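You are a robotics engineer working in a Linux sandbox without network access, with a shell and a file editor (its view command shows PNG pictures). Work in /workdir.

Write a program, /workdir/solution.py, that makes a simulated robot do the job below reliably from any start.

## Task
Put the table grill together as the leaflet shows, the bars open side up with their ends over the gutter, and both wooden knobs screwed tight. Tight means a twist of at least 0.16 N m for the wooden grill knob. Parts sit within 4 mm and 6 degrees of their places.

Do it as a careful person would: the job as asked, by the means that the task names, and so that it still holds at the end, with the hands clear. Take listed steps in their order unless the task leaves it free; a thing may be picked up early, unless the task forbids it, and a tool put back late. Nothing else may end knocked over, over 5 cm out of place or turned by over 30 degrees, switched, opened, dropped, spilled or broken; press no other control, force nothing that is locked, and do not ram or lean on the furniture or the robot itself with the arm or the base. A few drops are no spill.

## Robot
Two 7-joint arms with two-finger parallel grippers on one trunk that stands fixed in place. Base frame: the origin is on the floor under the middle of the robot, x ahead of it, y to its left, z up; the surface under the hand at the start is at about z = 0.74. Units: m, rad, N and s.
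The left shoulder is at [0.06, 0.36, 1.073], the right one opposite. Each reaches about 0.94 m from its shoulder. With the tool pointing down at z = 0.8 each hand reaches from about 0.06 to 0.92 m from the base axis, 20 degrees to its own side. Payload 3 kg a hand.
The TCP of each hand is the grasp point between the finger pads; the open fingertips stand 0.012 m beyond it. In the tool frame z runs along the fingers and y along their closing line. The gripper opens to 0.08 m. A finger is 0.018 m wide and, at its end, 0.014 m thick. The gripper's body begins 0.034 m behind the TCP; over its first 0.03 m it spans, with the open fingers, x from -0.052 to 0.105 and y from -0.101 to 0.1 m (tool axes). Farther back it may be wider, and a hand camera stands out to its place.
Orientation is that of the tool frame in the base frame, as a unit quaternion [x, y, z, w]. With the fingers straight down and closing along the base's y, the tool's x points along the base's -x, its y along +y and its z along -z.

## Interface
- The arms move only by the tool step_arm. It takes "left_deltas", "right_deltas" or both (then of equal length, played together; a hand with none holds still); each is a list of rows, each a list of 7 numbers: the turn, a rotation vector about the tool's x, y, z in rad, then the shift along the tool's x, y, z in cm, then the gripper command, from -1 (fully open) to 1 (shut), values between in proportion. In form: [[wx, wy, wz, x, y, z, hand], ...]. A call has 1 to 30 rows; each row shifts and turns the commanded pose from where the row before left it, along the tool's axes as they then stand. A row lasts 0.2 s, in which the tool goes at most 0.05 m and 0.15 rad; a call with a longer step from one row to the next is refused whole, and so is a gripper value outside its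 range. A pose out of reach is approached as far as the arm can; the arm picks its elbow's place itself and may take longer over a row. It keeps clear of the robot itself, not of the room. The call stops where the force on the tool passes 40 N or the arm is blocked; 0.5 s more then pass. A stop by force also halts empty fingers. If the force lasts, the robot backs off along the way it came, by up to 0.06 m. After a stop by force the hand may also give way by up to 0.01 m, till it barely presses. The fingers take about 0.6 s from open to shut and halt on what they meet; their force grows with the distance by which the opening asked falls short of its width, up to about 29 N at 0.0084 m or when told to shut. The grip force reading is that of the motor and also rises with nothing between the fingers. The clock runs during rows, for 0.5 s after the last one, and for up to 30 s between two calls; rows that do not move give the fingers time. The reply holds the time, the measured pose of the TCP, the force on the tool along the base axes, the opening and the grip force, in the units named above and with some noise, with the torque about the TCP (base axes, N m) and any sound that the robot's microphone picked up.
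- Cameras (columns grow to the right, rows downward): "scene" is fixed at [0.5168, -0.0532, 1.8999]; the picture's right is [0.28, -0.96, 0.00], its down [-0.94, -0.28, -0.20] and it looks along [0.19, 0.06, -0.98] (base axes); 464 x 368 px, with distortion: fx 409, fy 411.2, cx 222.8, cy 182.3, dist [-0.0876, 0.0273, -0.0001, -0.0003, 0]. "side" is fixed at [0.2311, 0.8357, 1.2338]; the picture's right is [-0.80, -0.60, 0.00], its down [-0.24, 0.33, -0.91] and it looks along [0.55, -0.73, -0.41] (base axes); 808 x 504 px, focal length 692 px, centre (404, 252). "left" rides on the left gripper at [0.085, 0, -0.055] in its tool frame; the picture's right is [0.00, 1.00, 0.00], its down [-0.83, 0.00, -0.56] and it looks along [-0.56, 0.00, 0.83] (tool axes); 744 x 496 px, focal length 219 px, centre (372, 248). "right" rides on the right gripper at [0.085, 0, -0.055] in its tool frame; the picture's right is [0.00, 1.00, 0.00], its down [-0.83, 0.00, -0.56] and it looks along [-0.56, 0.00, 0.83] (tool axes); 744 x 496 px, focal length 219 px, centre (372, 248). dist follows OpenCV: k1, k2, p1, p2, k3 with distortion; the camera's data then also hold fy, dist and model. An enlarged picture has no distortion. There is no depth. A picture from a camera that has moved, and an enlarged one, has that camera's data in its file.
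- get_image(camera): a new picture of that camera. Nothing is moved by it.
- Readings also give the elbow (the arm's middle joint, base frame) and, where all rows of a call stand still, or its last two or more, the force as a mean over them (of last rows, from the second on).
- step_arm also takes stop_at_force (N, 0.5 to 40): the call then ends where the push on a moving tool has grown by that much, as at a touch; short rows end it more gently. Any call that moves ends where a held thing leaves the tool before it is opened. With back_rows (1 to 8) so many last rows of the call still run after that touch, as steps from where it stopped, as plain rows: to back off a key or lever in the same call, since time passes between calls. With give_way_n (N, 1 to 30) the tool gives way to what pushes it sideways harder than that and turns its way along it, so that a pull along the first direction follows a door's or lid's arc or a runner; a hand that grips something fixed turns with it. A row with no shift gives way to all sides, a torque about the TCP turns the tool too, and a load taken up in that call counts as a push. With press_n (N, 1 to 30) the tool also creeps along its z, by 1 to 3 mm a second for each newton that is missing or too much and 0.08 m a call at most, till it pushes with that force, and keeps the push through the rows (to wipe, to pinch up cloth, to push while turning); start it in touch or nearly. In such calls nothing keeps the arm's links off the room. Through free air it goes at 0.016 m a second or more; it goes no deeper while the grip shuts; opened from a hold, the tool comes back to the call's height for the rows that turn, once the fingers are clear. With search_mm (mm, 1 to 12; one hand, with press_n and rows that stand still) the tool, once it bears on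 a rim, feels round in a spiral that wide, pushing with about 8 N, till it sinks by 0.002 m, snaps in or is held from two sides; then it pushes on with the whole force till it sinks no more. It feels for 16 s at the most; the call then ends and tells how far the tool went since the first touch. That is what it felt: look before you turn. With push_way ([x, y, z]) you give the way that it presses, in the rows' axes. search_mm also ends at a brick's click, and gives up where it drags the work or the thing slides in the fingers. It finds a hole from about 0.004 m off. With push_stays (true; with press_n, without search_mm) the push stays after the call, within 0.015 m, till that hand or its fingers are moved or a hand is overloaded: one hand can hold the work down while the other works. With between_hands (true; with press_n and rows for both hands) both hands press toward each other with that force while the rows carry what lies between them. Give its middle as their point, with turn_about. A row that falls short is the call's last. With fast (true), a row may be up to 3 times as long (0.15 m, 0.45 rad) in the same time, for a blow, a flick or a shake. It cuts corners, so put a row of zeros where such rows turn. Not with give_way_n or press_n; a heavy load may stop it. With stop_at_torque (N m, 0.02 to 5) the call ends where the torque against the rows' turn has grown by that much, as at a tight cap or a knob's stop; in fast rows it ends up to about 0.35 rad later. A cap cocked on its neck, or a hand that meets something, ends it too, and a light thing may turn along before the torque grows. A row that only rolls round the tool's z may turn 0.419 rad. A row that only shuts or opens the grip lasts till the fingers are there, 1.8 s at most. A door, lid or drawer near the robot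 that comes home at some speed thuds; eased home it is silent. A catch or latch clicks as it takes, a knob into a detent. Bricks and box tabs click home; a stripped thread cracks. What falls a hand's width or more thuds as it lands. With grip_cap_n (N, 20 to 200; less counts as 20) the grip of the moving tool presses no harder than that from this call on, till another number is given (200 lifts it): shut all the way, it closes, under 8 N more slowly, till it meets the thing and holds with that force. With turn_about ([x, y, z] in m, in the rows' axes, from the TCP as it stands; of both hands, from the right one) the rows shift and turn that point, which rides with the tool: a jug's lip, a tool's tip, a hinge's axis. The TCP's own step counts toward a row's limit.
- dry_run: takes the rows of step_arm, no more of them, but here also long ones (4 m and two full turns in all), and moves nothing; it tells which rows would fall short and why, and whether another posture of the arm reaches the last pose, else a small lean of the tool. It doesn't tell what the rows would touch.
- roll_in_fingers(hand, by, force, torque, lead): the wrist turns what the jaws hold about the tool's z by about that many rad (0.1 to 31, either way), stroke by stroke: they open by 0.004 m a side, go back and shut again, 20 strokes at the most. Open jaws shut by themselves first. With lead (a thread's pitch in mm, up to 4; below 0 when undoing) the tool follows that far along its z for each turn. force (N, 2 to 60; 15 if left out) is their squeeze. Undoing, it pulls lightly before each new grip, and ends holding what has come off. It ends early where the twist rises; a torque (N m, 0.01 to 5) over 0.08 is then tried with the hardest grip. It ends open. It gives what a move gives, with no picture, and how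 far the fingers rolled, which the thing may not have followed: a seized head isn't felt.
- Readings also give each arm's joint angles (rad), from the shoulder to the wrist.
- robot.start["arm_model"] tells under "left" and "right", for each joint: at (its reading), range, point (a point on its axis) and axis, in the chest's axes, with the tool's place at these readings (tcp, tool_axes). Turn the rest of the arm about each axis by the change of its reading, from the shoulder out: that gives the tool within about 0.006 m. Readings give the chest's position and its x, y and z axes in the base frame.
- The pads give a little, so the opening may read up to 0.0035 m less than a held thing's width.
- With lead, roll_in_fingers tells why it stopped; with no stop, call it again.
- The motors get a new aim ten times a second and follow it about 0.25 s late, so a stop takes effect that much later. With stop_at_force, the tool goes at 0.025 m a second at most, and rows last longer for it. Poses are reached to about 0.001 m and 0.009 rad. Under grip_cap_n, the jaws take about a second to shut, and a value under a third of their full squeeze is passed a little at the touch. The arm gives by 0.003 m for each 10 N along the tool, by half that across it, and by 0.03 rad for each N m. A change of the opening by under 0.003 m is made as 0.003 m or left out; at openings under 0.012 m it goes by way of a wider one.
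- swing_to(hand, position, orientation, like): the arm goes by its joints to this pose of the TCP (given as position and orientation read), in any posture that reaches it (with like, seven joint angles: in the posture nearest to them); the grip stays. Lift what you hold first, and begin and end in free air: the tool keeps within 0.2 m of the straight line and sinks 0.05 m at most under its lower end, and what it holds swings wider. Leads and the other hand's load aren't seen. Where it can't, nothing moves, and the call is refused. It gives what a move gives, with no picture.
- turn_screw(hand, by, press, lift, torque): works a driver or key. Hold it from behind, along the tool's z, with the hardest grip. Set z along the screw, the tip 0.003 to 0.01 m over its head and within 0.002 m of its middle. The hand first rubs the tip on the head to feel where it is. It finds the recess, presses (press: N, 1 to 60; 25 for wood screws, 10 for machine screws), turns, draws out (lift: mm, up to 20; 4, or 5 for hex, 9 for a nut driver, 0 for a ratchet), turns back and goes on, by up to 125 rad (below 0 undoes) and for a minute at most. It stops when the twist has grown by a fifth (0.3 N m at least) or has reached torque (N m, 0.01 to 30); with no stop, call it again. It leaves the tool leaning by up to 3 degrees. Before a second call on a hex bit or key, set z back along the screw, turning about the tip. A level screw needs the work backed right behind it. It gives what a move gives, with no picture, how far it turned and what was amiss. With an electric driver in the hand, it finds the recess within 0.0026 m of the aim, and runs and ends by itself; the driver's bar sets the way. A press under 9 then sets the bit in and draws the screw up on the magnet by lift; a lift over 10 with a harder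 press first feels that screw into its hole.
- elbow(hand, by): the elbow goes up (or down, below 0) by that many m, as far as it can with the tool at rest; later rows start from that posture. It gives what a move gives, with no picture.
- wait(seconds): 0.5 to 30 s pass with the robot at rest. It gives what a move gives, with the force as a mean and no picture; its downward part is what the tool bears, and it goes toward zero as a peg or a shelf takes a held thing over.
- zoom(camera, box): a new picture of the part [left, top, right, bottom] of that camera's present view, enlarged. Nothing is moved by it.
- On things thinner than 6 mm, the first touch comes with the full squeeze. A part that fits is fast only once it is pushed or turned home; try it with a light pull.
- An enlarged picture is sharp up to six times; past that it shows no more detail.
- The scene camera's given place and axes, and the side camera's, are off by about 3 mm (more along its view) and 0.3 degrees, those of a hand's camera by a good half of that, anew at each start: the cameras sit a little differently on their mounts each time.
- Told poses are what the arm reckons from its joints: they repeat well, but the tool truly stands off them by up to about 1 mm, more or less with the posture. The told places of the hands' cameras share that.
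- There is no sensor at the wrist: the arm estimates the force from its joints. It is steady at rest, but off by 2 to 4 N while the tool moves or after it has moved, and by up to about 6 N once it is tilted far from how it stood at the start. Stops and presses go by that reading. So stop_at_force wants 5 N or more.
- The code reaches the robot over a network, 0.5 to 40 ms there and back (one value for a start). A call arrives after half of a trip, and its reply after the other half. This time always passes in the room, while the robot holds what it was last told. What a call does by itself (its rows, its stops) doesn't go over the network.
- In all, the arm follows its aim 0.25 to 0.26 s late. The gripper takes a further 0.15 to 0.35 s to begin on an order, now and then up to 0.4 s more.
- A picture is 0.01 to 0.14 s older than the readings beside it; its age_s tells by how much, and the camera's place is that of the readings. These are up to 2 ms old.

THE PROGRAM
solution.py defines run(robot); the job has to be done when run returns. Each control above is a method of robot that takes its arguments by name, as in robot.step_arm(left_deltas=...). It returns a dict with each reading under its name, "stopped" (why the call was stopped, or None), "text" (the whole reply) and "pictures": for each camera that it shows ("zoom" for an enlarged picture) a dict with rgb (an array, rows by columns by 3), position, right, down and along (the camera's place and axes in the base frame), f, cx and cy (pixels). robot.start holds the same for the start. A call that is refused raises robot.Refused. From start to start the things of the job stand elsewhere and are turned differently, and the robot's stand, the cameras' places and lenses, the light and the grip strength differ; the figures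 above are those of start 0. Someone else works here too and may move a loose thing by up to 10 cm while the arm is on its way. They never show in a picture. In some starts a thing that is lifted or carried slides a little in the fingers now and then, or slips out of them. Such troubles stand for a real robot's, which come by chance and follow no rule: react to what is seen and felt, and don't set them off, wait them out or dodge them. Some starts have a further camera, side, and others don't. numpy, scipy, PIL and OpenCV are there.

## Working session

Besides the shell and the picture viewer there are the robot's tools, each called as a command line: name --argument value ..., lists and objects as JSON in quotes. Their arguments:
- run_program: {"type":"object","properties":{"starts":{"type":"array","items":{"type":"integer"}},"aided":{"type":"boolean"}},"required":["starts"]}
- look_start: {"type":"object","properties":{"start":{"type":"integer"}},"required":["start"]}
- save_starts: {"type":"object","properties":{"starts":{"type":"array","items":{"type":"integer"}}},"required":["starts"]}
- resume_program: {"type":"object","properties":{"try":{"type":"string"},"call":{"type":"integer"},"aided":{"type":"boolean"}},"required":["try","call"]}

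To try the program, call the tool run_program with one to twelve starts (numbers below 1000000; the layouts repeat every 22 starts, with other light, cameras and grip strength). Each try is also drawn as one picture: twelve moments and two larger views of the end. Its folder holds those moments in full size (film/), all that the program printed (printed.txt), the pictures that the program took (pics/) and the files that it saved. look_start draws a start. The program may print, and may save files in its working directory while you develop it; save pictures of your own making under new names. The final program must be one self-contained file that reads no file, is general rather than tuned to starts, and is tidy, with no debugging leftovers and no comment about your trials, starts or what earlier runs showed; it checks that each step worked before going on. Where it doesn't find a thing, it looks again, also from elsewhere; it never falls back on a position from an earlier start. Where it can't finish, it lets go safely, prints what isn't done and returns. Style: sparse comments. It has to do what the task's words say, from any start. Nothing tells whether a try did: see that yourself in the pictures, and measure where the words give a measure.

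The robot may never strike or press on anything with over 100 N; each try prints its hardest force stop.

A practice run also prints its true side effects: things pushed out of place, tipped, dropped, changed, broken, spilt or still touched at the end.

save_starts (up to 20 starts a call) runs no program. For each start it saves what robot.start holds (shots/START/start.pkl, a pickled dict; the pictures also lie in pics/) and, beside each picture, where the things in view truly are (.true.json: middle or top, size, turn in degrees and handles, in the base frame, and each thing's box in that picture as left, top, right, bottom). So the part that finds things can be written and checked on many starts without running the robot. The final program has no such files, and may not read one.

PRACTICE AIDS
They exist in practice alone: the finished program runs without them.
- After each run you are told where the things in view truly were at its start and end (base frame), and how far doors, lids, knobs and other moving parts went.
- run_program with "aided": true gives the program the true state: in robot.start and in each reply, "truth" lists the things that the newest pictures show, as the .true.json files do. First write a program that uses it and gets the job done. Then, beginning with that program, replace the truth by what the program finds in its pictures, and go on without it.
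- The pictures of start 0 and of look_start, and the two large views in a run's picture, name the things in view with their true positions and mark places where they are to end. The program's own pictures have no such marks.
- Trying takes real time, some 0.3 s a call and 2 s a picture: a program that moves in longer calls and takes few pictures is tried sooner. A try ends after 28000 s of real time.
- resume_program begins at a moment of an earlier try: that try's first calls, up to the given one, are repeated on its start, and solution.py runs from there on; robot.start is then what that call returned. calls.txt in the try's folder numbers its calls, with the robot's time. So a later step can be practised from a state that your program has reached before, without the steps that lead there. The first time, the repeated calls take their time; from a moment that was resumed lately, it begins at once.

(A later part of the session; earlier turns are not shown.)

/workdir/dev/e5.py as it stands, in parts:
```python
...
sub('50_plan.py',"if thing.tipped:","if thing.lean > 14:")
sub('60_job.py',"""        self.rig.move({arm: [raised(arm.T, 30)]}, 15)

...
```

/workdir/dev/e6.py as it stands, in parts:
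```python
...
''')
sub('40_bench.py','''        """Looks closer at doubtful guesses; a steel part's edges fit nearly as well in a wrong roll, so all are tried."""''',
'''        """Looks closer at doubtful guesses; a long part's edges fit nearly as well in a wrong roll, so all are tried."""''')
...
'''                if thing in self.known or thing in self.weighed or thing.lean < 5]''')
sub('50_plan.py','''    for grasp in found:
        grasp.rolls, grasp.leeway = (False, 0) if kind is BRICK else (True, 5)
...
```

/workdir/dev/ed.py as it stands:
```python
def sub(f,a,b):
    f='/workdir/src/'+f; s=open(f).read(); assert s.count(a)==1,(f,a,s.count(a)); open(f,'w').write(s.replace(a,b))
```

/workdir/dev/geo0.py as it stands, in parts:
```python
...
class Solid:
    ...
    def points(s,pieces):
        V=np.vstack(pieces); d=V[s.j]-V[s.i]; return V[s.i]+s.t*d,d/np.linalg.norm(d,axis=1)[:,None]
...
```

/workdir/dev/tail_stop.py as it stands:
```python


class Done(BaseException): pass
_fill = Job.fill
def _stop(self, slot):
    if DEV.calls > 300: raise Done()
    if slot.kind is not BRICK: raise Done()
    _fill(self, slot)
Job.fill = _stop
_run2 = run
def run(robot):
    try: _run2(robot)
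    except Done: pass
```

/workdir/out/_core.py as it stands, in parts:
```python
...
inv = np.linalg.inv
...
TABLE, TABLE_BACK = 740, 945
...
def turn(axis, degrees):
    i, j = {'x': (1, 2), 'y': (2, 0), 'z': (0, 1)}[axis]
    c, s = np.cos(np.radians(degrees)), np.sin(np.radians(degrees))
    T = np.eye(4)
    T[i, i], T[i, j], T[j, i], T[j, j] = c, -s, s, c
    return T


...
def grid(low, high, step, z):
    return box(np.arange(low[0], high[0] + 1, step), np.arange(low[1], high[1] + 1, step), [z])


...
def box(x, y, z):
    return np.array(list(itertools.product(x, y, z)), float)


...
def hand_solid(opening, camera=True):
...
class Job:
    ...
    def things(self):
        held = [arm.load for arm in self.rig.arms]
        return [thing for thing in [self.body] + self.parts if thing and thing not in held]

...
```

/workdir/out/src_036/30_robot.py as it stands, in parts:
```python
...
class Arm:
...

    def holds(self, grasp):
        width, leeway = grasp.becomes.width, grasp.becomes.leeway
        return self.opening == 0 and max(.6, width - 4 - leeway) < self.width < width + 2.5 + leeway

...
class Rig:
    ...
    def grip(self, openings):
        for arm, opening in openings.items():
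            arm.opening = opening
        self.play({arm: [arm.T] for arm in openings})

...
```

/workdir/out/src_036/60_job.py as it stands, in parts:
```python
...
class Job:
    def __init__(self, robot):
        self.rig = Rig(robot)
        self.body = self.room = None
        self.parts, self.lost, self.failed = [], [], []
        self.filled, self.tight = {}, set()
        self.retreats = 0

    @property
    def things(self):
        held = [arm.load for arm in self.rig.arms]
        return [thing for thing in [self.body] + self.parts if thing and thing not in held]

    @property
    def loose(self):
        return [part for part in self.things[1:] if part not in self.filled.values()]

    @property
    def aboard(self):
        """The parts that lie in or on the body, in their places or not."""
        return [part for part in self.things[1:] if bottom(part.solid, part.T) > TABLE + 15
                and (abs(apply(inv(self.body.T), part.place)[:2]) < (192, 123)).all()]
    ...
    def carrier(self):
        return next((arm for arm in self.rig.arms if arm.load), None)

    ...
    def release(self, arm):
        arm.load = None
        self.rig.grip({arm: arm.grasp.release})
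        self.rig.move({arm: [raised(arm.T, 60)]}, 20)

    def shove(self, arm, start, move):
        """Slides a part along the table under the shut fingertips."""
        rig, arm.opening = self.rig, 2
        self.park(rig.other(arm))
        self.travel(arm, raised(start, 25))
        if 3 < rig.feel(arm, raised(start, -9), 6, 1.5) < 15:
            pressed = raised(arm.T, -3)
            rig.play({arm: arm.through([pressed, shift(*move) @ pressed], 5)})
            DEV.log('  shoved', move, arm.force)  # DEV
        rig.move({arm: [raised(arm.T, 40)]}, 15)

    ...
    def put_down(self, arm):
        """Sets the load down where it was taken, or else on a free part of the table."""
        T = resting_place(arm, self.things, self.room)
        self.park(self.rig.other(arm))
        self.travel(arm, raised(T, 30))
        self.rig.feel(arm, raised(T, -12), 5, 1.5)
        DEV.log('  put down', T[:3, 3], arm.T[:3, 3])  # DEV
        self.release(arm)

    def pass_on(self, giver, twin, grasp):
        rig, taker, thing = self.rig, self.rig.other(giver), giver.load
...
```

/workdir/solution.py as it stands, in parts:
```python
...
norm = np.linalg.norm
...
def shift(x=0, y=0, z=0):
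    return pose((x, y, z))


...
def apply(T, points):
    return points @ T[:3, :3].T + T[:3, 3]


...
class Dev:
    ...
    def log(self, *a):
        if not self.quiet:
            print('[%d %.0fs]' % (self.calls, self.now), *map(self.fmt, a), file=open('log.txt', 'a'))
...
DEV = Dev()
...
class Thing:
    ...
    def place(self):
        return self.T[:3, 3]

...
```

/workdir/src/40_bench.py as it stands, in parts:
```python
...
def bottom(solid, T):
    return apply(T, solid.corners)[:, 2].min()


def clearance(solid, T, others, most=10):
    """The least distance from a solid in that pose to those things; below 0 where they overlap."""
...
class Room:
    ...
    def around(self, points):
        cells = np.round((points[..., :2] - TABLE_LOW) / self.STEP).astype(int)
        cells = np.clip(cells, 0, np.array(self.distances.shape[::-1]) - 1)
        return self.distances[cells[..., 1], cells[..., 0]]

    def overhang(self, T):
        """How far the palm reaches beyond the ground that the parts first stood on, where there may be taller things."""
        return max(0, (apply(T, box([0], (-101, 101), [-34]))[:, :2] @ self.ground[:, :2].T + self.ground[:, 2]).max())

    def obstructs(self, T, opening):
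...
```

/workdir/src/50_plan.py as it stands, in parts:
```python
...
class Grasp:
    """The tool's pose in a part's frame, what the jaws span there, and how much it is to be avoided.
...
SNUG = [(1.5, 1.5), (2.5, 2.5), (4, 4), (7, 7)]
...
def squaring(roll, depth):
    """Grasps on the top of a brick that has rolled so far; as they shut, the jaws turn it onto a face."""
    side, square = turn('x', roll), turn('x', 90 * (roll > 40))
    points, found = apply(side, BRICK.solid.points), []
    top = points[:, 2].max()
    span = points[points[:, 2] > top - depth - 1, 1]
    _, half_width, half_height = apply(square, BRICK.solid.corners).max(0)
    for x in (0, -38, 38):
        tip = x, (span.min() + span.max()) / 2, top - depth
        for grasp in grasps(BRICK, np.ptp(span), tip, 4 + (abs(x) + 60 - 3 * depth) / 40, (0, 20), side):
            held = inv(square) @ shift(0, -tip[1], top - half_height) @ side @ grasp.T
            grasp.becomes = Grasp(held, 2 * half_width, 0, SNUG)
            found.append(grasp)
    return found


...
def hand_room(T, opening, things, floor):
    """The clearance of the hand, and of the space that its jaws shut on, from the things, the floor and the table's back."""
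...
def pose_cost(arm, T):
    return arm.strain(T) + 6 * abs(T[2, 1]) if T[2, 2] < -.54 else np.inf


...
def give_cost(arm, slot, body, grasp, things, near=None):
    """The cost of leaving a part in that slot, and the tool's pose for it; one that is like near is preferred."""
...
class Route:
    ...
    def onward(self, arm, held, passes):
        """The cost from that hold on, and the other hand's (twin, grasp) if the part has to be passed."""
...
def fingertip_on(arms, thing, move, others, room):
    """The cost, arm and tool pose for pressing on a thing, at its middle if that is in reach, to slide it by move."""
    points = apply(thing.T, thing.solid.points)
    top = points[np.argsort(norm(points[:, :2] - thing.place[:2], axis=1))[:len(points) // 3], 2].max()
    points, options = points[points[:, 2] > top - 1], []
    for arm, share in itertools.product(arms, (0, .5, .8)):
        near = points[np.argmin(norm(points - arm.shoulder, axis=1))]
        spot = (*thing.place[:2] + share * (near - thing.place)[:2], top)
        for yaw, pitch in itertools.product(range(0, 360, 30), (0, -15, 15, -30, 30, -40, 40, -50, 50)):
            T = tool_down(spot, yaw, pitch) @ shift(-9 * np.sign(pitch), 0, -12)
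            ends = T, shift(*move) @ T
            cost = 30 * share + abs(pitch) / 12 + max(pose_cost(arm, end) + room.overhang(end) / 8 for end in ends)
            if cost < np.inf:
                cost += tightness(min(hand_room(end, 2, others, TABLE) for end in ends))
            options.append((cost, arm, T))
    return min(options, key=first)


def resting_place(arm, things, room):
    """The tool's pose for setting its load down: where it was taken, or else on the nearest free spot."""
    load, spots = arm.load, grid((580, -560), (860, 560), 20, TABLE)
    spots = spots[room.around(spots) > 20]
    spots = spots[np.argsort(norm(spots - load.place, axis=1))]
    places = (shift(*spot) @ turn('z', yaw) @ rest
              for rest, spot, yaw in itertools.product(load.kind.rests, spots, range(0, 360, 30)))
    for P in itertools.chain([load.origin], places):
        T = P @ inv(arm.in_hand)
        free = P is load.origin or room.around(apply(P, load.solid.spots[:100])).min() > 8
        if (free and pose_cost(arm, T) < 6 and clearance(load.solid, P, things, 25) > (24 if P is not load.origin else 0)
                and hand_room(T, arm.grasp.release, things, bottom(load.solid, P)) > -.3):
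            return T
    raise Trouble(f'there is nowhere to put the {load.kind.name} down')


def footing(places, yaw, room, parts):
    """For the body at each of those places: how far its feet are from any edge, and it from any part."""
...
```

resume_program --try "036_start157" --call 276 --aided true

```text
start 157: the program ran to its end; ended at 813 s after 248 calls; force stops 1, the hardest at 40 N; side effects: none; picture: runs/040_start157/film.png
truly, at the start (base frame, m): table grill body middle [0.719, -0.137, 0.781], turned -3.0 degrees; grill bar middle [0.805, 0.389, 0.766], turned -86.0 degrees; grill bar middle [0.808, 0.351, 0.766], turned -86.0 degrees; grill bar middle [0.811, 0.313, 0.766], turned -86.0 degrees; grill bar middle [0.814, 0.275, 0.766], turned -86.0 degrees; grill bar middle [0.817, 0.237, 0.766], turned -86.0 degrees; grill bar middle [0.819, 0.199, 0.766], turned -86.0 degrees; notched bearer middle [0.75, -0.305, 0.766], turned 0.0 degrees; notched bearer middle [0.75, -0.342, 0.766], turned 0.0 degrees; grease gutter middle [0.75, -0.39, 0.762], turned 0.0 degrees; fire brick middle [0.678, -0.444, 0.763], turned -90.0 degrees; fire brick middle [0.678, -0.508, 0.763], turned -90.0 degrees; fire brick middle [0.822, -0.444, 0.763], turned -90.0 degrees; fire brick middle [0.822, -0.508, 0.763], turned -90.0 degrees; wooden grill knob middle [0.623, 0.32, 0.767], turned 49.0 degrees; wooden grill knob middle [0.625, 0.24, 0.767], turned -61.0 degrees
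truly, at the end (base frame, m): table grill body middle [0.633, -0.03, 0.781], turned -90.0 degrees; grill bar middle [0.805, 0.389, 0.766], turned -86.0 degrees; grill bar middle [0.808, 0.351, 0.766], turned -86.0 degrees; grill bar middle [0.811, 0.313, 0.766], turned -86.0 degrees; grill bar middle [0.814, 0.275, 0.766], turned -86.0 degrees; grill bar middle [0.817, 0.237, 0.766], turned -86.0 degrees; grill bar middle [0.819, 0.199, 0.766], turned -86.0 degrees; notched bearer middle [0.75, -0.305, 0.766], turned 0.0 degrees; notched bearer middle [0.75, -0.343, 0.766], turned 0.0 degrees; grease gutter middle [0.751, -0.4, 0.762], turned -2.0 degrees; fire brick middle [0.651, -0.123, 0.772], turned -90.0 degrees; fire brick middle [0.649, 0.066, 0.772], turned -90.0 degrees; fire brick middle [0.652, 0.002, 0.772], turned 90.0 degrees; fire brick middle [0.65, -0.062, 0.772], turned -90.0 degrees; wooden grill knob middle [0.654, 0.325, 0.767], turned 64.0 degrees; wooden grill knob middle [0.652, 0.243, 0.767], turned 123.0 degrees
Setback: the fingers did not get round the brick
Setback: the fingers did not get round the brick
```

resume_program --try "035_start139" --call 230 --aided true

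```text
start 139: the program ran to its end; ended at 1291 s after 397 calls; force stops 0; side effects: none; picture: runs/041_start139/film.png
truly, at the start (base frame, m): table grill body middle [0.803, 0.036, 0.781], turned 88.0 degrees; grill bar middle [0.837, 0.491, 0.766], turned -91.0 degrees; grill bar middle [0.837, 0.453, 0.766], turned -91.0 degrees; grill bar middle [0.836, 0.415, 0.766], turned -91.0 degrees; grill bar middle [0.835, 0.377, 0.766], turned -91.0 degrees; grill bar middle [0.834, 0.339, 0.766], turned -91.0 degrees; grill bar middle [0.834, 0.301, 0.766], turned -91.0 degrees; notched bearer middle [0.8, -0.205, 0.766], turned 0.0 degrees; notched bearer middle [0.8, -0.242, 0.766], turned 0.0 degrees; grease gutter middle [0.8, -0.29, 0.762], turned 0.0 degrees; fire brick middle [0.728, -0.344, 0.763], turned -90.0 degrees; fire brick middle [0.728, -0.408, 0.763], turned -90.0 degrees; fire brick middle [0.872, -0.344, 0.763], turned -90.0 degrees; fire brick middle [0.872, -0.408, 0.763], turned -90.0 degrees; wooden grill knob middle [0.626, 0.263, 0.756], turned -109.0 degrees; wooden grill knob middle [0.657, 0.339, 0.767], turned -123.0 degrees
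truly, at the end (base frame, m): table grill body middle [0.68, 0.01, 0.781], turned 90.0 degrees; grill bar middle [0.837, 0.491, 0.766], turned -91.0 degrees; grill bar middle [0.837, 0.453, 0.766], turned -91.0 degrees; grill bar middle [0.836, 0.415, 0.766], turned -91.0 degrees; grill bar middle [0.835, 0.377, 0.766], turned -91.0 degrees; grill bar middle [0.834, 0.339, 0.766], turned -91.0 degrees; grill bar middle [0.834, 0.301, 0.766], turned -91.0 degrees; notched bearer middle [0.8, -0.205, 0.766], turned 0.0 degrees; notched bearer middle [0.8, -0.242, 0.766], turned 0.0 degrees; grease gutter middle [0.8, -0.29, 0.762], turned 0.0 degrees; fire brick middle [0.663, -0.085, 0.772], turned -90.0 degrees; fire brick middle [0.709, -0.162, 0.796], turned -96.0 degrees; fire brick middle [0.662, 0.104, 0.772], turned -90.0 degrees; fire brick middle [0.663, -0.021, 0.772], turned -90.0 degrees; wooden grill knob middle [0.626, 0.263, 0.756], turned -109.0 degrees; wooden grill knob middle [0.657, 0.339, 0.767], turned -123.0 degrees
Setback: the fingers did not get round the brick
Setback: the fingers did not get round the brick
Setback: no brick can be taken
```

```bash
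cd /workdir; grep -v "swung\|review\|weighed\|  body" runs/040_start157/log.txt | cut -c1-200 | head -40; echo; grep -v "swung\|review\|weighed\|  body" runs/041_start139/log.txt | cut -c1-200 | head -40
```

```text
[5 388s] pads left 0.67 [0.3 1.8 0.5]
[9 394s] pads right 0.67 [ 1.  -0.  -2.5]
[9 394s] resumed 3
[34 410s] survey body [650.1 -29.6 740.2] yaw -89.8 pitch 0.0 roll 0.0 m 0.00 err[-0.4  0.4  0.2] 0
[36 410s]   parts (4 2 1 6 2)
[36 410s] == fill brick [-31.5   0.   32.5]
[36 410s] shove 28.83 28.83 None
[36 410s] plan 28.83 right [ 796.6 -369.3  774.8] [38.  18.2  4. ] [-0.  -0.9 -0.5]
[41 467s]   seen brick [ 798.7 -368.8  772.1] yaw 178.4 pitch -1.6 roll 47.8 m 0.49 err[ 2.7  0.2 -3.9] 2
[43 469s]   seen brick [ 798.5 -369.   773.2] yaw 178.4 pitch -1.4 roll 47.6 m 0.37 err[ 2.5 -0.  -2.8] 1
[46 474s]    ! step_arm stopped in row 9 (right hand): the force on the tool changed by as much as was asked | 
[47 475s]   down 3.54 [ 0.3 -1.3  3.3] [-0.5 -1.7  8.9] 40.80
[47 475s] !!!!!!!! TROUBLE the fingers did not get round the brick
[78 500s] survey body [649.9 -29.8 740.2] yaw -89.8 pitch 0.0 roll -0.1 m 0.47 err[-0.6  0.2  0.2] 0
[80 500s]   parts (4 2 1 6 2)
[80 500s] == fill brick [-31.5   0.   32.5]
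[80 500s] shove 31.72 30.06 (right [  -0.5    0.9   -0.     0.9    0.5    0.     0.    -0.    -1.   796.1 -369.5  812.6] [15.  -0.4  0. ])
[85 551s]    ! step_arm stopped in row 21 (right hand): the force on the tool changed by as much as was asked | 
[86 553s]   shoved [15.  -0.4  0. ] [-1.1  0.5  4.8]
[115 577s] survey body [649.9 -29.8 740.2] yaw -89.8 pitch 0.1 roll -0.1 m 0.46 err[-0.6  0.2  0.2] 0
[117 577s]   parts (4 2 1 6 2)
[117 577s] plan 37.25 right [ 800.6 -368.2  776.2] [-38.   14.3   5.1] [-0.  -0.8 -0.6]
[122 612s]   seen brick [ 801.2 -368.5  772.9] yaw 178.4 pitch -0.9 roll 41.7 m 0.58 err[ 0.2  0.5 -2.1] 1
[124 614s]   seen brick [ 801.1 -368.5  773.5] yaw 178.4 pitch -0.7 roll 41.4 m 0.54 err[ 0.1  0.5 -1.5] 1
[126 618s]   down 1.11 [-0.1  0.5  1.2] [ 0.6 -0.5 -0.3] 41.00
[127 619s]   shut 28.70 40.10 [1.4 0.3 9.3]
[127 619s] !!!!!!!! TROUBLE the fingers did not get round the brick
[159 645s] survey body [649.9 -29.7 740.3] yaw -89.8 pitch 0.1 roll -0.1 m 0.47 err[-0.6  0.3  0.3] 0
[161 645s]   parts (4 2 1 6 2)
[161 645s] == fill brick [-31.5   0.   32.5]
[161 645s] shove 28.59 27.10 (right [  -0.5    0.9   -0.     0.9    0.5    0.     0.    -0.    -1.   803.8 -363.5  808.6] [15.  -0.5  0. ])
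[166 695s]    ! step_arm stopped in row 23 (right hand): the force on the tool changed by as much as was asked | 
[167 697s]    ! step_arm stopped in row 5 (right hand): the force on the tool passed its limit at 40 N (the readings are from after the stop) | 
[167 697s]   shoved [15.  -0.5  0. ] [ 1.1 -0.7  0.4]
[196 721s] survey body [649.9 -29.7 740.2] yaw -89.8 pitch 0.0 roll -0.1 m 0.46 err[-0.6  0.3  0.2] 0
[198 721s]   parts (4 2 1 6 2)
[198 721s] plan 25.82 right [ 808.2 -364.5  771.7] [38.  23.5  0.6] [-0.  -1.  -0.1]
[203 752s]   seen brick [ 808.9 -363.9  771.3] yaw 178.0 pitch -0.7 roll 90.0 m 0.71 err[ 0.9  0.1 -1.7] 8
[205 754s]   seen brick [ 809.  -364.   771.9] yaw 178.0 pitch -0.6 roll 90.0 m 0.66 err[ 1.  -0.  -1.1] 8
[207 758s]   down -0.51 [ 0.4 -0.9 -0.5] [0.2 0.1 1.2] 33.80

[5 364s] pads left 0.64 [-0.9 -1.7 -0.8]
[9 370s] pads right 0.65 [ 2.7 -0.6  1.1]
[9 370s] resumed 3
[32 385s] survey body [661.8  10.2 740.7] yaw 89.9 pitch 0.0 roll 0.0 m 0.00 err[-0.7  0.2  0.7] 0
[42 385s]   parts (4 2 1 6 2)
[42 385s] == fill brick [31.5  0.  32.5]
[42 385s] shove inf 16.18 (right [  -0.9   -0.5   -0.    -0.5    0.9    0.     0.     0.    -1.   706.7 -162.7  854.7] [  8.4 -12.4   0. ])
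[74 486s] survey body [662.1  10.1 740.7] yaw 89.9 pitch -0.0 roll -0.0 m 0.42 err[-0.4  0.1  0.7] 0
[82 486s]   parts (4 2 1 6 2)
[82 486s] plan 17.76 right [ 707.2 -162.5  796.4] [42.1  3.3  7.1] [-0.3 -0.4 -0.9]
[87 565s]   seen brick [ 708.3 -161.9  795.4] yaw 169.4 pitch 43.9 roll 8.5 m 0.70 err[ 0.3  0.1 -0.6] 44
[89 567s]   seen brick [ 708.6 -161.7  795. ] yaw 169.4 pitch 43.7 roll 8.8 m 0.59 err[ 0.6  0.3 -1. ] 44
[93 572s]   down 1.51 [-1.1  0.5  1.5] [-3.2 -3.   5. ] 57.10
[94 574s]   shut 50.70 27.90 [-1.3 -1.5  5.6]
[94 574s] !!!!!!!! TROUBLE the fingers did not get round the brick
[124 600s] survey body [662.   10.3 740.8] yaw 89.9 pitch -0.0 roll 0.0 m 0.42 err[-0.5  0.3  0.8] 0
[136 600s]   parts (4 2 1 6 2)
[136 600s] == fill brick [31.5  0.  32.5]
[136 600s] shove inf 14.50 (right [  -0.9   -0.5   -0.    -0.5    0.9    0.     0.     0.    -1.   707.4 -162.9  848. ] [ 63.9 -12.    0. ])
[168 722s] survey body [662.   10.2 740.8] yaw 89.9 pitch -0.0 roll 0.0 m 0.42 err[-0.5  0.2  0.8] 0
[182 722s]   parts (4 2 1 6 2)
[182 722s] plan 22.45 right [ 707.5 -162.5  795.9] [42.1  3.3  7.1] [-0.3 -0.4 -0.9]
[188 824s]   seen brick [ 707.5 -161.8  795.1] yaw 169.5 pitch 41.7 roll 6.7 m 0.66 err[-0.5  0.2 -0.9] 42
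[190 825s]   seen brick [ 707.9 -162.   795.5] yaw 169.6 pitch 41.8 roll 6.7 m 0.60 err[-0.1 -0.  -0.5] 42
[192 829s]   down 0.62 [0.4 0.2 0.7] [-3.3 -3.4  2.9] 58.80
[193 831s]   shut 51.00 28.00 [-0.9 -2.8  4.7]
[193 831s] !!!!!!!! TROUBLE the fingers did not get round the brick
[223 856s] survey body [661.8  10.2 740.7] yaw 89.9 pitch -0.1 roll 0.0 m 0.42 err[-0.7  0.2  0.7] 0
[237 856s]   parts (4 2 1 6 2)
[237 856s] == fill brick [31.5  0.  32.5]
[237 856s] shove inf 22.43 (right [  -0.9   -0.5   -0.    -0.5    0.9    0.     0.     0.    -1.   707.7 -163.1  847.9] [34.4 -6.7  0. ])
[269 994s] survey body [661.9  10.2 740.7] yaw 89.9 pitch -0.1 roll 0.0 m 0.43 err[-0.6  0.2  0.7] 0
[271 994s]   parts (4 2 1 6 2)
[271 994s] shove inf 22.13 (right [  -0.9   -0.5   -0.    -0.5    0.9    0.     0.     0.    -1.   707.8 -163.1  848.1] [34.4 -6.7  0. ])
[303 1059s] survey body [661.9  10.3 740.7] yaw 89.9 pitch -0.1 roll 0.0 m 0.43 err[-0.6  0.3  0.7] 0
[305 1059s]   parts (4 2 1 6 2)
[305 1059s] shove inf 22.34 (right [  -0.9   -0.5   -0.    -0.5    0.9    0.     0.     0.    -1.   707.9 -163.1  848. ] [34.4 -6.7  0. ])
[337 1123s] survey body [662.   10.3 740.7] yaw 89.9 pitch -0.0 roll 0.0 m 0.41 err[-0.5  0.3  0.7] 0
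[347 1123s]   parts (4 2 1 6 2)
[347 1123s] !!!!!!!! TROUBLE no brick can be taken
```

```bash
cd /workdir/dev; python3 - <<'E'
from ed import sub
sub('50_plan.py','''            grasp.becomes = Grasp(held, 2 * half_width, 0, SNUG)
''','''            grasp.becomes = Grasp(held, 2 * half_width, 0, SNUG)
            grasp.becomes.rolls, grasp.becomes.leeway = True, 6
''')
sub('50_plan.py','''    points = apply(thing.T, thing.solid.points)
    top = points[np.argsort(norm(points[:, :2] - thing.place[:2], axis=1))[:len(points) // 3], 2].max()
''','''    points = apply(thing.T, np.r_[thing.solid.points, thing.solid.spots])
    top = points[norm(points[:, :2] - thing.place[:2], axis=1) < 15, 2].max()
''')
sub('60_job.py','''shift(*move) @ pressed], 5)})''','''shift(*move) @ pressed], 5)}, stop_at_force=25)''')
E
python3 build.py; cat tail_resume.py tail_stop.py >> ../solution.py
```

```text
(no output)
```

resume_program --try "036_start157" --call 276 --aided true

```text
start 157: the program ran to its end; ended at 517 s after 85 calls; force stops 0; side effects: none; picture: runs/042_start157/film.png
truly, at the start (base frame, m): table grill body middle [0.719, -0.137, 0.781], turned -3.0 degrees; grill bar middle [0.805, 0.389, 0.766], turned -86.0 degrees; grill bar middle [0.808, 0.351, 0.766], turned -86.0 degrees; grill bar middle [0.811, 0.313, 0.766], turned -86.0 degrees; grill bar middle [0.814, 0.275, 0.766], turned -86.0 degrees; grill bar middle [0.817, 0.237, 0.766], turned -86.0 degrees; grill bar middle [0.819, 0.199, 0.766], turned -86.0 degrees; notched bearer middle [0.75, -0.305, 0.766], turned 0.0 degrees; notched bearer middle [0.75, -0.342, 0.766], turned 0.0 degrees; grease gutter middle [0.75, -0.39, 0.762], turned 0.0 degrees; fire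 brick middle [0.678, -0.444, 0.763], turned -90.0 degrees; fire brick middle [0.678, -0.508, 0.763], turned -90.0 degrees; fire brick middle [0.822, -0.444, 0.763], turned -90.0 degrees; fire brick middle [0.822, -0.508, 0.763], turned -90.0 degrees; wooden grill knob middle [0.623, 0.32, 0.767], turned 49.0 degrees; wooden grill knob middle [0.625, 0.24, 0.767], turned -61.0 degrees
truly, at the end (base frame, m): table grill body middle [0.633, -0.03, 0.781], turned -90.0 degrees; grill bar middle [0.805, 0.389, 0.766], turned -86.0 degrees; grill bar middle [0.808, 0.351, 0.766], turned -86.0 degrees; grill bar middle [0.811, 0.313, 0.766], turned -86.0 degrees; grill bar middle [0.814, 0.275, 0.766], turned -86.0 degrees; grill bar middle [0.817, 0.237, 0.766], turned -86.0 degrees; grill bar middle [0.819, 0.199, 0.766], turned -86.0 degrees; notched bearer middle [0.75, -0.305, 0.766], turned 0.0 degrees; notched bearer middle [0.75, -0.343, 0.766], turned 0.0 degrees; grease gutter middle [0.751, -0.401, 0.762], turned -2.0 degrees; fire brick middle [0.651, -0.123, 0.772], turned -90.0 degrees; fire brick middle [0.649, 0.066, 0.772], turned -90.0 degrees; fire brick middle [0.652, 0.002, 0.772], turned 90.0 degrees; fire brick middle [0.649, -0.062, 0.772], turned -90.0 degrees; wooden grill knob middle [0.654, 0.325, 0.767], turned 64.0 degrees; wooden grill knob middle [0.652, 0.243, 0.767], turned 123.0 degrees
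```

resume_program --try "035_start139" --call 230 --aided true

```text
start 139: the program ran to its end; ended at 557 s after 135 calls; force stops 10, the hardest at 60 N; side effects: tee basket was pushed out of place; grill brick is still touched; tee basket is still touched; picture: runs/043_start139/film.png
truly, at the start (base frame, m): table grill body middle [0.803, 0.036, 0.781], turned 88.0 degrees; grill bar middle [0.837, 0.491, 0.766], turned -91.0 degrees; grill bar middle [0.837, 0.453, 0.766], turned -91.0 degrees; grill bar middle [0.836, 0.415, 0.766], turned -91.0 degrees; grill bar middle [0.835, 0.377, 0.766], turned -91.0 degrees; grill bar middle [0.834, 0.339, 0.766], turned -91.0 degrees; grill bar middle [0.834, 0.301, 0.766], turned -91.0 degrees; notched bearer middle [0.8, -0.205, 0.766], turned 0.0 degrees; notched bearer middle [0.8, -0.242, 0.766], turned 0.0 degrees; grease gutter middle [0.8, -0.29, 0.762], turned 0.0 degrees; fire brick middle [0.728, -0.344, 0.763], turned -90.0 degrees; fire brick middle [0.728, -0.408, 0.763], turned -90.0 degrees; fire brick middle [0.872, -0.344, 0.763], turned -90.0 degrees; fire brick middle [0.872, -0.408, 0.763], turned -90.0 degrees; wooden grill knob middle [0.626, 0.263, 0.756], turned -109.0 degrees; wooden grill knob middle [0.657, 0.339, 0.767], turned -123.0 degrees
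truly, at the end (base frame, m): table grill body middle [0.68, 0.01, 0.781], turned 90.0 degrees; grill bar middle [0.837, 0.491, 0.766], turned -91.0 degrees; grill bar middle [0.837, 0.453, 0.766], turned -91.0 degrees; grill bar middle [0.836, 0.415, 0.766], turned -91.0 degrees; grill bar middle [0.835, 0.377, 0.766], turned -91.0 degrees; grill bar middle [0.834, 0.339, 0.766], turned -91.0 degrees; grill bar middle [0.834, 0.301, 0.766], turned -91.0 degrees; notched bearer middle [0.8, -0.205, 0.766], turned 0.0 degrees; notched bearer middle [0.8, -0.242, 0.766], turned 0.0 degrees; grease gutter middle [0.8, -0.29, 0.762], turned 0.0 degrees; fire brick middle [0.663, -0.085, 0.772], turned -90.0 degrees; fire brick middle [0.733, -0.486, 0.787], turned -91.0 degrees; fire brick middle [0.662, 0.104, 0.772], turned -90.0 degrees; fire brick middle [0.663, -0.021, 0.772], turned -90.0 degrees; wooden grill knob middle [0.626, 0.263, 0.756], turned -109.0 degrees; wooden grill knob middle [0.657, 0.339, 0.767], turned -123.0 degrees
Setback: the brick cannot be put in as it is held
Setback: the brick cannot be put in as it is held
Setback: stopped in row 9 (right hand): the force on the tool passed its limit at 40 N (the readings are from after the stop); the commanded pose is now the measured one
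Setback: stopped in row 7 (right hand): the force on the tool passed its limit at 40 N (the readings are from after the stop); the commanded pose is now the measured one
Setback: stopped in row 6 (right hand): the force on the tool passed its limit at 40 N (the readings are from after the stop); the commanded pose is now the measured one
Setback: stopped in row 1 (right hand): the force on the tool passed its limit at 57 N (the readings are from after the stop); the commanded pose is now the measured one
Setback: stopped in row 2 (right hand): the force on the tool passed its limit at 47 N (the readings are from after the stop); the commanded pose is now the measured one
Setback: stopped in row 2 (right hand): the force on the tool passed its limit at 54 N (the readings are from after the stop); the commanded pose is now the measured one
Setback: stopped in row 2 (right hand): the force on the tool passed its limit at 46 N (the readings are from after the stop); the commanded pose is now the measured one
Setback: stopped in row 2 (right hand): the force on the tool passed its limit at 60 N (the readings are from after the stop); the commanded pose is now the measured one
Setback: stopped in row 2 (right hand): the force on the tool passed its limit at 54 N (the readings are from after the stop); the commanded pose is now the measured one
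Setback: stopped in row 2 (right hand): the force on the tool passed its limit at 58 N (the readings are from after the stop); the commanded pose is now the measured one
Not done: 1 x brick, 2 x bearer, 1 x gutter, 6 x bar, 2 x knob
```

```bash
cd /workdir; grep -v "swung\|review\|weighed\|  body\|pads\|survey body" runs/042_start157/log.txt | cut -c1-200 | head -40; echo; grep -v "swung\|review\|weighed\|  body\|pads\|survey body" runs/043_start139/log.txt | cut -c1-200 | head -40
```

```text
[9 394s] resumed 3
[36 410s]   parts (4 2 1 6 2)
[36 410s] == fill brick [-31.5   0.   32.5]
[36 410s] shove 28.77 28.77 None
[36 410s] plan 28.77 right [ 796.5 -369.4  774.5] [38.  18.2  4. ] [-0.  -0.9 -0.5]
[41 457s]   seen brick [ 798.7 -368.8  772. ] yaw 178.4 pitch -1.6 roll 47.9 m 0.48 err[ 2.7  0.2 -4. ] 2
[43 458s]   seen brick [ 798.4 -368.6  773.2] yaw 178.4 pitch -1.4 roll 47.6 m 0.38 err[ 2.4  0.4 -2.8] 1
[45 463s]   down 0.23 [0.1 0.5 0.4] [ 0.7 -0.9  2.1] 37.90
[46 464s]   shut 28.20 39.60 [-0.7  1.4 10.7]
[48 466s] meeting [640.  180.  888.2] ((right [-0.4  0.7 -0.6] [-0.9 -0.3  0.2] (66.28 60.15 14.56)) (left [-0.4 -0.7 -0.6] [-0.9 -0.   0.5] (128.29 -47.37 -6.75)))
[55 478s]   held brick [642.6 177.8 891.1] yaw -158.4 pitch 12.9 roll 37.5 m 0.60 err[ 0.6 -0.2  0.1] 16 slid [ 0.8 -1.1 -3.   0.3  3.1  0.9]
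[58 484s]   in -0.11 [ 0.2  0.1 -0.3] [1.6 0.4 0.8] [-0.1  0.  -1.3] 44.80
[69 505s]   held brick [649.9   1.6 808.6] yaw -179.7 pitch 1.1 roll 1.3 m 0.55 err[-0.1 -0.4  0.6] 1 slid [ 0.3  0.1 -1.4 -1.  -1.  -0.7]
[72 513s]   lowered (0 0) 0.36 [0.5 0.8 0.4] [-2.   0.4  2.2]
[75 513s]   held brick [651.9   2.2 773. ] yaw 179.8 pitch -0.5 roll -0.3 m 0.72 err[-0.1  0.2 -0. ] 1 slid [-0.4 -0.   0.4  0.1  0.1  0.2]
[75 513s]   before -1.98
[80 517s]   left brick [652.    2.3 772.1] yaw 179.9 pitch -0.3 roll -0.4 m 0.78 err[-0.   0.3  0.1] 0 miss (1.43 0.56) [ 1.1  0.6 -0.7]

[9 370s] resumed 3
[44 385s]   parts (4 2 1 6 2)
[44 385s] == fill brick [31.5  0.  32.5]
[44 385s] plan 17.51 right [ 707.1 -162.2  796.1] [42.1  3.3  7.1] [-0.3 -0.4 -0.9]
[49 457s]   seen brick [ 708.2 -161.8  795.7] yaw 169.4 pitch 43.9 roll 8.3 m 0.71 err[ 0.2  0.2 -0.3] 44
[51 458s]   seen brick [ 708.7 -161.7  795.1] yaw 169.5 pitch 43.7 roll 8.5 m 0.58 err[ 0.7  0.3 -0.9] 44
[55 464s]    ! step_arm stopped in row 9 (right hand): the force on the tool changed by as much as was asked | 
[55 464s]   down 1.22 [0.3 0.3 1.4] [ 0.7 -2.5  1.4] 56.00
[56 466s]   shut 50.70 27.80 [ 0.5 -3.4  0. ]
[62 472s]   held brick [659.6  38.9 818.9] yaw -179.8 pitch -0.1 roll 22.4 m 0.41 err[-0.4 -0.1  1.9] 1 slid [-2.2 -0.4 -9.5 25.8 -0.1 -9.5]
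[62 472s] !!!!!!!! TROUBLE the brick cannot be put in as it is held
[81 489s] == fill brick [31.5  0.  32.5]
[83 494s] !!!!!!!! TROUBLE the brick cannot be put in as it is held
[87 500s]    ! step_arm stopped in row 9 (right hand): the force on the tool passed its limit at 40 N (the readings are from after the stop) | 
[87 500s] !!!!!!!! TROUBLE stopped in row 9 (right hand): the force on the tool passed its limit at 40 N (the readings are from after the stop); the commanded pose is now the measured one
[91 505s]    ! step_arm stopped in row 7 (right hand): the force on the tool passed its limit at 40 N (the readings are from after the stop) | 
[91 505s] !!!!!!!! TROUBLE stopped in row 7 (right hand): the force on the tool passed its limit at 40 N (the readings are from after the stop); the commanded pose is now the measured one
[95 511s]    ! step_arm stopped in row 6 (right hand): the force on the tool passed its limit at 40 N (the readings are from after the stop) | 
[95 511s] !!!!!!!! TROUBLE stopped in row 6 (right hand): the force on the tool passed its limit at 40 N (the readings are from after the stop); the commanded pose is now the measured one
[100 517s]    ! step_arm stopped in row 1 (right hand): the force on the tool passed its limit at 57 N (the readings are from after the stop) | 
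[100 517s] !!!!!!!! TROUBLE stopped in row 1 (right hand): the force on the tool passed its limit at 57 N (the readings are from after the stop); the commanded pose is now the measured one
[105 524s]    ! step_arm stopped in row 2 (right hand): the force on the tool passed its limit at 47 N (the readings are from after the stop) | 
[105 524s] !!!!!!!! TROUBLE stopped in row 2 (right hand): the force on the tool passed its limit at 47 N (the readings are from after the stop); the commanded pose is now the measured one
[110 531s]    ! step_arm stopped in row 2 (right hand): the force on the tool passed its limit at 54 N (the readings are from after the stop) | 
[110 531s] !!!!!!!! TROUBLE stopped in row 2 (right hand): the force on the tool passed its limit at 54 N (the readings are from after the stop); the commanded pose is now the measured one
[115 538s]    ! step_arm stopped in row 2 (right hand): the force on the tool passed its limit at 46 N (the readings are from after the stop) | 
[115 538s] !!!!!!!! TROUBLE stopped in row 2 (right hand): the force on the tool passed its limit at 46 N (the readings are from after the stop); the commanded pose is now the measured one
[120 544s]    ! step_arm stopped in row 2 (right hand): the force on the tool passed its limit at 60 N (the readings are from after the stop) | 
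[125 551s]    ! step_arm stopped in row 2 (right hand): the force on the tool passed its limit at 54 N (the readings are from after the stop) | 
[130 558s]    ! step_arm stopped in row 2 (right hand): the force on the tool passed its limit at 58 N (the readings are from after the stop) | 
```

```bash
cd /workdir/dev; python3 - <<'E'
from ed import sub
sub('40_bench.py','''    def overhang(self, T):
        """How far the palm reaches beyond the ground that the parts first stood on, where there may be taller things."""
        return max(0, (apply(T, box([0], (-101, 101), [-34]))[:, :2] @ self.ground[:, :2].T + self.ground[:, 2]).max())
''','''    def beyond(self, points):
        """How far those points are beyond the ground that the parts first stood on, where there may be taller things."""
        return np.maximum(0, (points[:, :2] @ self.ground[:, :2].T + self.ground[:, 2]).max(1))

    def overhang(self, T):
        return self.beyond(apply(T, box([0], (-101, 101), [-34]))).max()

    def admits(self, T):
        """Whether all of the hand stays over that ground or well over bare table."""
        corners = apply(T, hand_solid(80).corners)
        return ((self.beyond(corners) == 0) | (self.around(corners) > 30) | (corners[:, 2] > TABLE + 200)).all()
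''')
sub('50_plan.py','''def resting_place(arm, things, room):
    """The tool's pose for setting its load down: where it was taken, or else on the nearest free spot."""
    load, spots = arm.load, grid((580, -560), (860, 560), 20, TABLE)
    spots = spots[room.around(spots) > 20]
    spots = spots[np.argsort(norm(spots - load.place, axis=1))]
    places = (shift(*spot) @ turn('z', yaw) @ rest
              for rest, spot, yaw in itertools.product(load.kind.rests, spots, range(0, 360, 30)))
    for P in itertools.chain([load.origin], places):
        T = P @ inv(arm.in_hand)
        free = P is load.origin or room.around(apply(P, load.solid.spots[:100])).min() > 8
        if (free and pose_cost(arm, T) < 6 and clearance(load.solid, P, things, 25) > (24 if P is not load.origin else 0)
                and hand_room(T, arm.grasp.release, things, bottom(load.solid, P)) > -.3):
            return T
''','''def resting_place(arm, things, room):
    """The tool's pose for setting its load down: where it was taken, or else on the nearest free spot."""
    load, spots = arm.load, grid((580, -560), (860, 560), 20, TABLE)
    spots = spots[room.around(spots) > 20]
    spots = spots[np.argsort(norm(spots - load.place, axis=1))]
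    places = (shift(*spot) @ turn('z', yaw) @ rest @ twin for rest, spot, yaw, twin in itertools.product(
        load.kind.rests, spots, range(0, 360, 30), load.kind.twins[::2]))
    for P in itertools.chain([load.origin], places):
        T, back = P @ arm.grasp.T, P is load.origin
        if pose_cost(arm, T) > 6 or any(norm(P[:3, 3] - place) < 80 for place in arm.spurned):
            continue
        free = back or room.around(apply(P, load.solid.spots[:100])).min() > 8 and room.admits(T)
        if (free and clearance(load.solid, P, things, 25) > 24 * (not back)
                and hand_room(T, arm.grasp.release, things, bottom(load.solid, P)) > -.3):
            arm.spurned.append(P[:3, 3])
            return T
''')
E
grep -n "in_hand\|\.grasp\b" ../src/*.py | grep -v "^../src/05"
```

```text
../src/30_robot.py:51:        self.opening, self.parked, self.load, self.in_hand, self.grasp = 80, False, None, None, None
../src/30_robot.py:68:            self.load.T = T @ self.in_hand
../src/30_robot.py:77:        self.load, self.in_hand, self.grasp = thing, nudged(inv(grasp.becomes.T), slack), grasp.becomes
../src/50_plan.py:353:        T, back = P @ arm.grasp.T, P is load.origin
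../src/50_plan.py:358:                and hand_room(T, arm.grasp.release, things, bottom(load.solid, P)) > -.3):
../src/60_job.py:46:            low = min(low, bottom(arm.load.solid, T @ arm.in_hand))
../src/60_job.py:82:            if arm.load and not arm.holds(arm.grasp):
../src/60_job.py:198:        load.T = arm.T @ arm.in_hand
../src/60_job.py:199:        if arm.grasp.rolls:
../src/60_job.py:202:        DEV.log('  held', DEV.say(load), 'slid', step_between(arm.in_hand, inv(arm.T) @ load.T) * (1, 1, 1, 57, 57, 57))  # DEV
../src/60_job.py:204:        if load.match < load.kind.merit - .2 or not arm.holds(arm.grasp):
../src/60_job.py:206:        arm.in_hand = inv(arm.T) @ load.T
../src/60_job.py:291:        self.rig.grip({arm: arm.grasp.release})
../src/60_job.py:337:        held, taken = inv(giver.in_hand), twin @ grasp.T
../src/60_job.py:357:        rig.grip({giver: giver.grasp.wide})
../src/60_job.py:366:            held = Grasp(inv(arm.in_hand), arm.grasp.width, 0, arm.grasp.gaps)
../src/60_job.py:487:            step = route.onward(self.carrier, self.carrier.grasp, passes)[1]
```

```bash
cd /workdir/dev; python3 - <<'E'
from ed import sub
sub('50_plan.py','''        T, back = P @ arm.grasp.T, P is load.origin
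        if pose_cost(arm, T) > 6 or any(norm(P[:3, 3] - place) < 80 for place in arm.spurned):
            continue
''','''        T, back = P @ inv(arm.in_hand), P is load.origin
        if pose_cost(arm, T) > 6 or any(norm(T[:3, 3] - place) < 80 for place in shunned):
            continue
''')
sub('50_plan.py','''            arm.spurned.append(P[:3, 3])
''','')
sub('50_plan.py','def resting_place(arm, things, room):','def resting_place(arm, things, room, shunned):')
sub('60_job.py','''        T = resting_place(arm, self.things, self.room)
''','''        T = resting_place(arm, self.things, self.room, self.shunned)
        self.shunned.append(T[:3, 3])
''')
sub('60_job.py','''        DEV.log('  put down', T[:3, 3], arm.T[:3, 3])  # DEV
        self.release(arm)
''','''        DEV.log('  put down', T[:3, 3], arm.T[:3, 3])  # DEV
        self.release(arm)
        self.shunned.pop()
''')
sub('60_job.py','''        self.parts, self.lost, self.failed = [], [], []
''','''        self.parts, self.lost, self.failed, self.shunned = [], [], [], []
''')
sub('60_job.py','''        self.rig.grip({arm: arm.grasp.release})
''','''        self.rig.grip({arm: max(arm.grasp.release, arm.width + 3.5)})
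''')
sub('30_robot.py','''    def holds(self, grasp):
''','''    @property
    def true_grasp(self):
        return Grasp(inv(self.in_hand), self.grasp.width, 0, self.grasp.gaps)

    def holds(self, grasp):
''')
sub('60_job.py','''            held = Grasp(inv(arm.in_hand), arm.grasp.width, 0, arm.grasp.gaps)
            T = give_cost(arm, slot, self.body, held, self.things, near)[1]
''','''            T = give_cost(arm, slot, self.body, arm.true_grasp, self.things, near)[1]
''')
sub('60_job.py','''            step = route.onward(self.carrier, self.carrier.grasp, passes)[1]
            if step:
                self.pass_on(self.carrier, *step)
''','''            arm = self.carrier
            step = route.onward(arm, arm.grasp, passes)[1] or route.onward(arm, arm.true_grasp, passes)[1]
            if step:
                self.pass_on(arm, *step)
''')
E
python3 build.py; cat tail_resume.py tail_stop.py >> ../solution.py
```

```text
(no output)
```

resume_program --try "035_start139" --call 230 --aided true

```text
start 139: the program ran to its end; ended at 595 s after 146 calls; force stops 0; side effects: grill brick is still touched; picture: runs/044_start139/film.png
truly, at the start (base frame, m): table grill body middle [0.803, 0.036, 0.781], turned 88.0 degrees; grill bar middle [0.837, 0.491, 0.766], turned -91.0 degrees; grill bar middle [0.837, 0.453, 0.766], turned -91.0 degrees; grill bar middle [0.836, 0.415, 0.766], turned -91.0 degrees; grill bar middle [0.835, 0.377, 0.766], turned -91.0 degrees; grill bar middle [0.834, 0.339, 0.766], turned -91.0 degrees; grill bar middle [0.834, 0.301, 0.766], turned -91.0 degrees; notched bearer middle [0.8, -0.205, 0.766], turned 0.0 degrees; notched bearer middle [0.8, -0.242, 0.766], turned 0.0 degrees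; grease gutter middle [0.8, -0.29, 0.762], turned 0.0 degrees; fire brick middle [0.728, -0.344, 0.763], turned -90.0 degrees; fire brick middle [0.728, -0.408, 0.763], turned -90.0 degrees; fire brick middle [0.872, -0.344, 0.763], turned -90.0 degrees; fire brick middle [0.872, -0.408, 0.763], turned -90.0 degrees; wooden grill knob middle [0.626, 0.263, 0.756], turned -109.0 degrees; wooden grill knob middle [0.657, 0.339, 0.767], turned -123.0 degrees
truly, at the end (base frame, m): table grill body middle [0.68, 0.01, 0.781], turned 90.0 degrees; grill bar middle [0.837, 0.491, 0.766], turned -91.0 degrees; grill bar middle [0.837, 0.453, 0.766], turned -91.0 degrees; grill bar middle [0.836, 0.415, 0.766], turned -91.0 degrees; grill bar middle [0.835, 0.377, 0.766], turned -91.0 degrees; grill bar middle [0.834, 0.339, 0.766], turned -91.0 degrees; grill bar middle [0.834, 0.301, 0.766], turned -91.0 degrees; notched bearer middle [0.8, -0.205, 0.766], turned 0.0 degrees; notched bearer middle [0.8, -0.242, 0.766], turned 0.0 degrees; grease gutter middle [0.8, -0.29, 0.762], turned 0.0 degrees; fire brick middle [0.663, -0.085, 0.772], turned -90.0 degrees; fire brick middle [0.668, -0.349, 0.923], turned -132.0 degrees; fire brick middle [0.662, 0.104, 0.772], turned -90.0 degrees; fire brick middle [0.663, -0.021, 0.772], turned -90.0 degrees; wooden grill knob middle [0.626, 0.263, 0.756], turned -109.0 degrees; wooden grill knob middle [0.657, 0.339, 0.767], turned -123.0 degrees
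Setback: the brick cannot be put in as it is held
Setback: a hand did not get to its place
Setback: step_arm was refused: row 1 steps farther than a row can; nothing moved
Setback: there is nowhere to put the brick down
Setback: there is nowhere to put the brick down
Setback: there is nowhere to put the brick down
Setback: there is nowhere to put the brick down
Setback: there is nowhere to put the brick down
Setback: there is nowhere to put the brick down
Setback: there is nowhere to put the brick down
Setback: there is nowhere to put the brick down
Setback: there is nowhere to put the brick down
Not done: 1 x brick, 2 x bearer, 1 x gutter, 6 x bar, 2 x knob
```

```bash
cd /workdir; grep -v "swung\|review\|weighed\|  body\|pads\|survey body" runs/044_start139/log.txt | cut -c1-200 | head -50
```

```text
[9 370s] resumed 3
[34 385s]   parts (4 2 1 6 2)
[34 385s] == fill brick [31.5  0.  32.5]
[34 385s] shove inf 16.14 (right [  -0.9   -0.5   -0.    -0.5    0.9    0.     0.     0.    -1.   707.  -162.6  839.1] [  8.4 -12.4   0. ])
[39 430s]    ! step_arm stopped in row 21 (right hand): the force on the tool changed by as much as was asked | 
[40 432s]   shoved [  8.4 -12.4   0. ] [ 1.  -2.  -1.2]
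[73 454s]   parts (4 2 1 6 2)
[73 454s] plan 20.63 right [ 706.8 -162.9  795. ] [42.1  3.3  7.1] [-0.3 -0.4 -0.9]
[78 509s]   seen brick [ 708.2 -161.9  794.9] yaw 169.6 pitch 43.2 roll 7.1 m 0.69 err[ 1.2  0.1 -1.1] 43
[80 510s]   seen brick [ 708.5 -161.9  795. ] yaw 169.6 pitch 43.0 roll 7.3 m 0.59 err[ 1.5  0.1 -1. ] 43
[82 514s]   down 0.78 [ 0.1 -0.2  0.8] [-1.6 -3.8  3.5] 56.00
[83 515s]   shut 50.70 28.10 [ 0.1 -3.5  4.9]
[89 522s]   held brick [660.5  38.  819.1] yaw 179.0 pitch 0.3 roll 22.1 m 0.43 err[-0.5  0.   1.1] 1 slid [-2.2 -1.1 -9.6 25.6  0.4 -8.6]
[89 522s] !!!!!!!! TROUBLE the brick cannot be put in as it is held
[108 538s] == fill brick [31.5  0.  32.5]
[108 538s] meeting [ 660.  -250.   936.8] ((right [0.  1.  0.1] [ 0.7 -0.1  0.7] (137.65 87.13 -84.62)) (left [ 0.  -0.7 -0.7] [-0.7  0.5 -0.6] (43.59 -59.28 -48.06)))
[114 554s]    missed right [  4.5 -50.9 -37.7 -47.4 -14.1  59.2] [   0.7   -0.1    0.7    0.7    0.1   -0.7    0.     1.     0.1  685.8 -275.6  957.1] (137.65 87.13 -84.62) [-0.4 -4.5 -0.3] [ -4.8  74
[114 554s] !!!!!!!! TROUBLE a hand did not get to its place
[117 555s]    dry right hand would fall short: row 3, 4, 5, 6, 7, 8, 9, 10, 11, 12 (row 3: the arm is stretched; short by 0.004 m and 0.052 rad; another posture of the arm reaches the last pose) [ -4.
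[118 558s]    swing refused
[118 558s]    swing refused
[119 558s]    dry right hand would fall short: row 2, 3, 4, 5, 6, 7, 8, 9, 10, 11 (row 2: the arm is stretched; short by 0.005 m and 0.052 rad; another posture of the arm reaches the last pose) [ -7.1
[120 560s] !!!!!!!! TROUBLE step_arm was refused: row 1 steps farther than a row can; nothing moved
[122 561s] !!!!!!!! TROUBLE there is nowhere to put the brick down
[124 566s] !!!!!!!! TROUBLE there is nowhere to put the brick down
[126 570s] !!!!!!!! TROUBLE there is nowhere to put the brick down
[128 574s] !!!!!!!! TROUBLE there is nowhere to put the brick down
[130 578s] !!!!!!!! TROUBLE there is nowhere to put the brick down
[132 582s] !!!!!!!! TROUBLE there is nowhere to put the brick down
```

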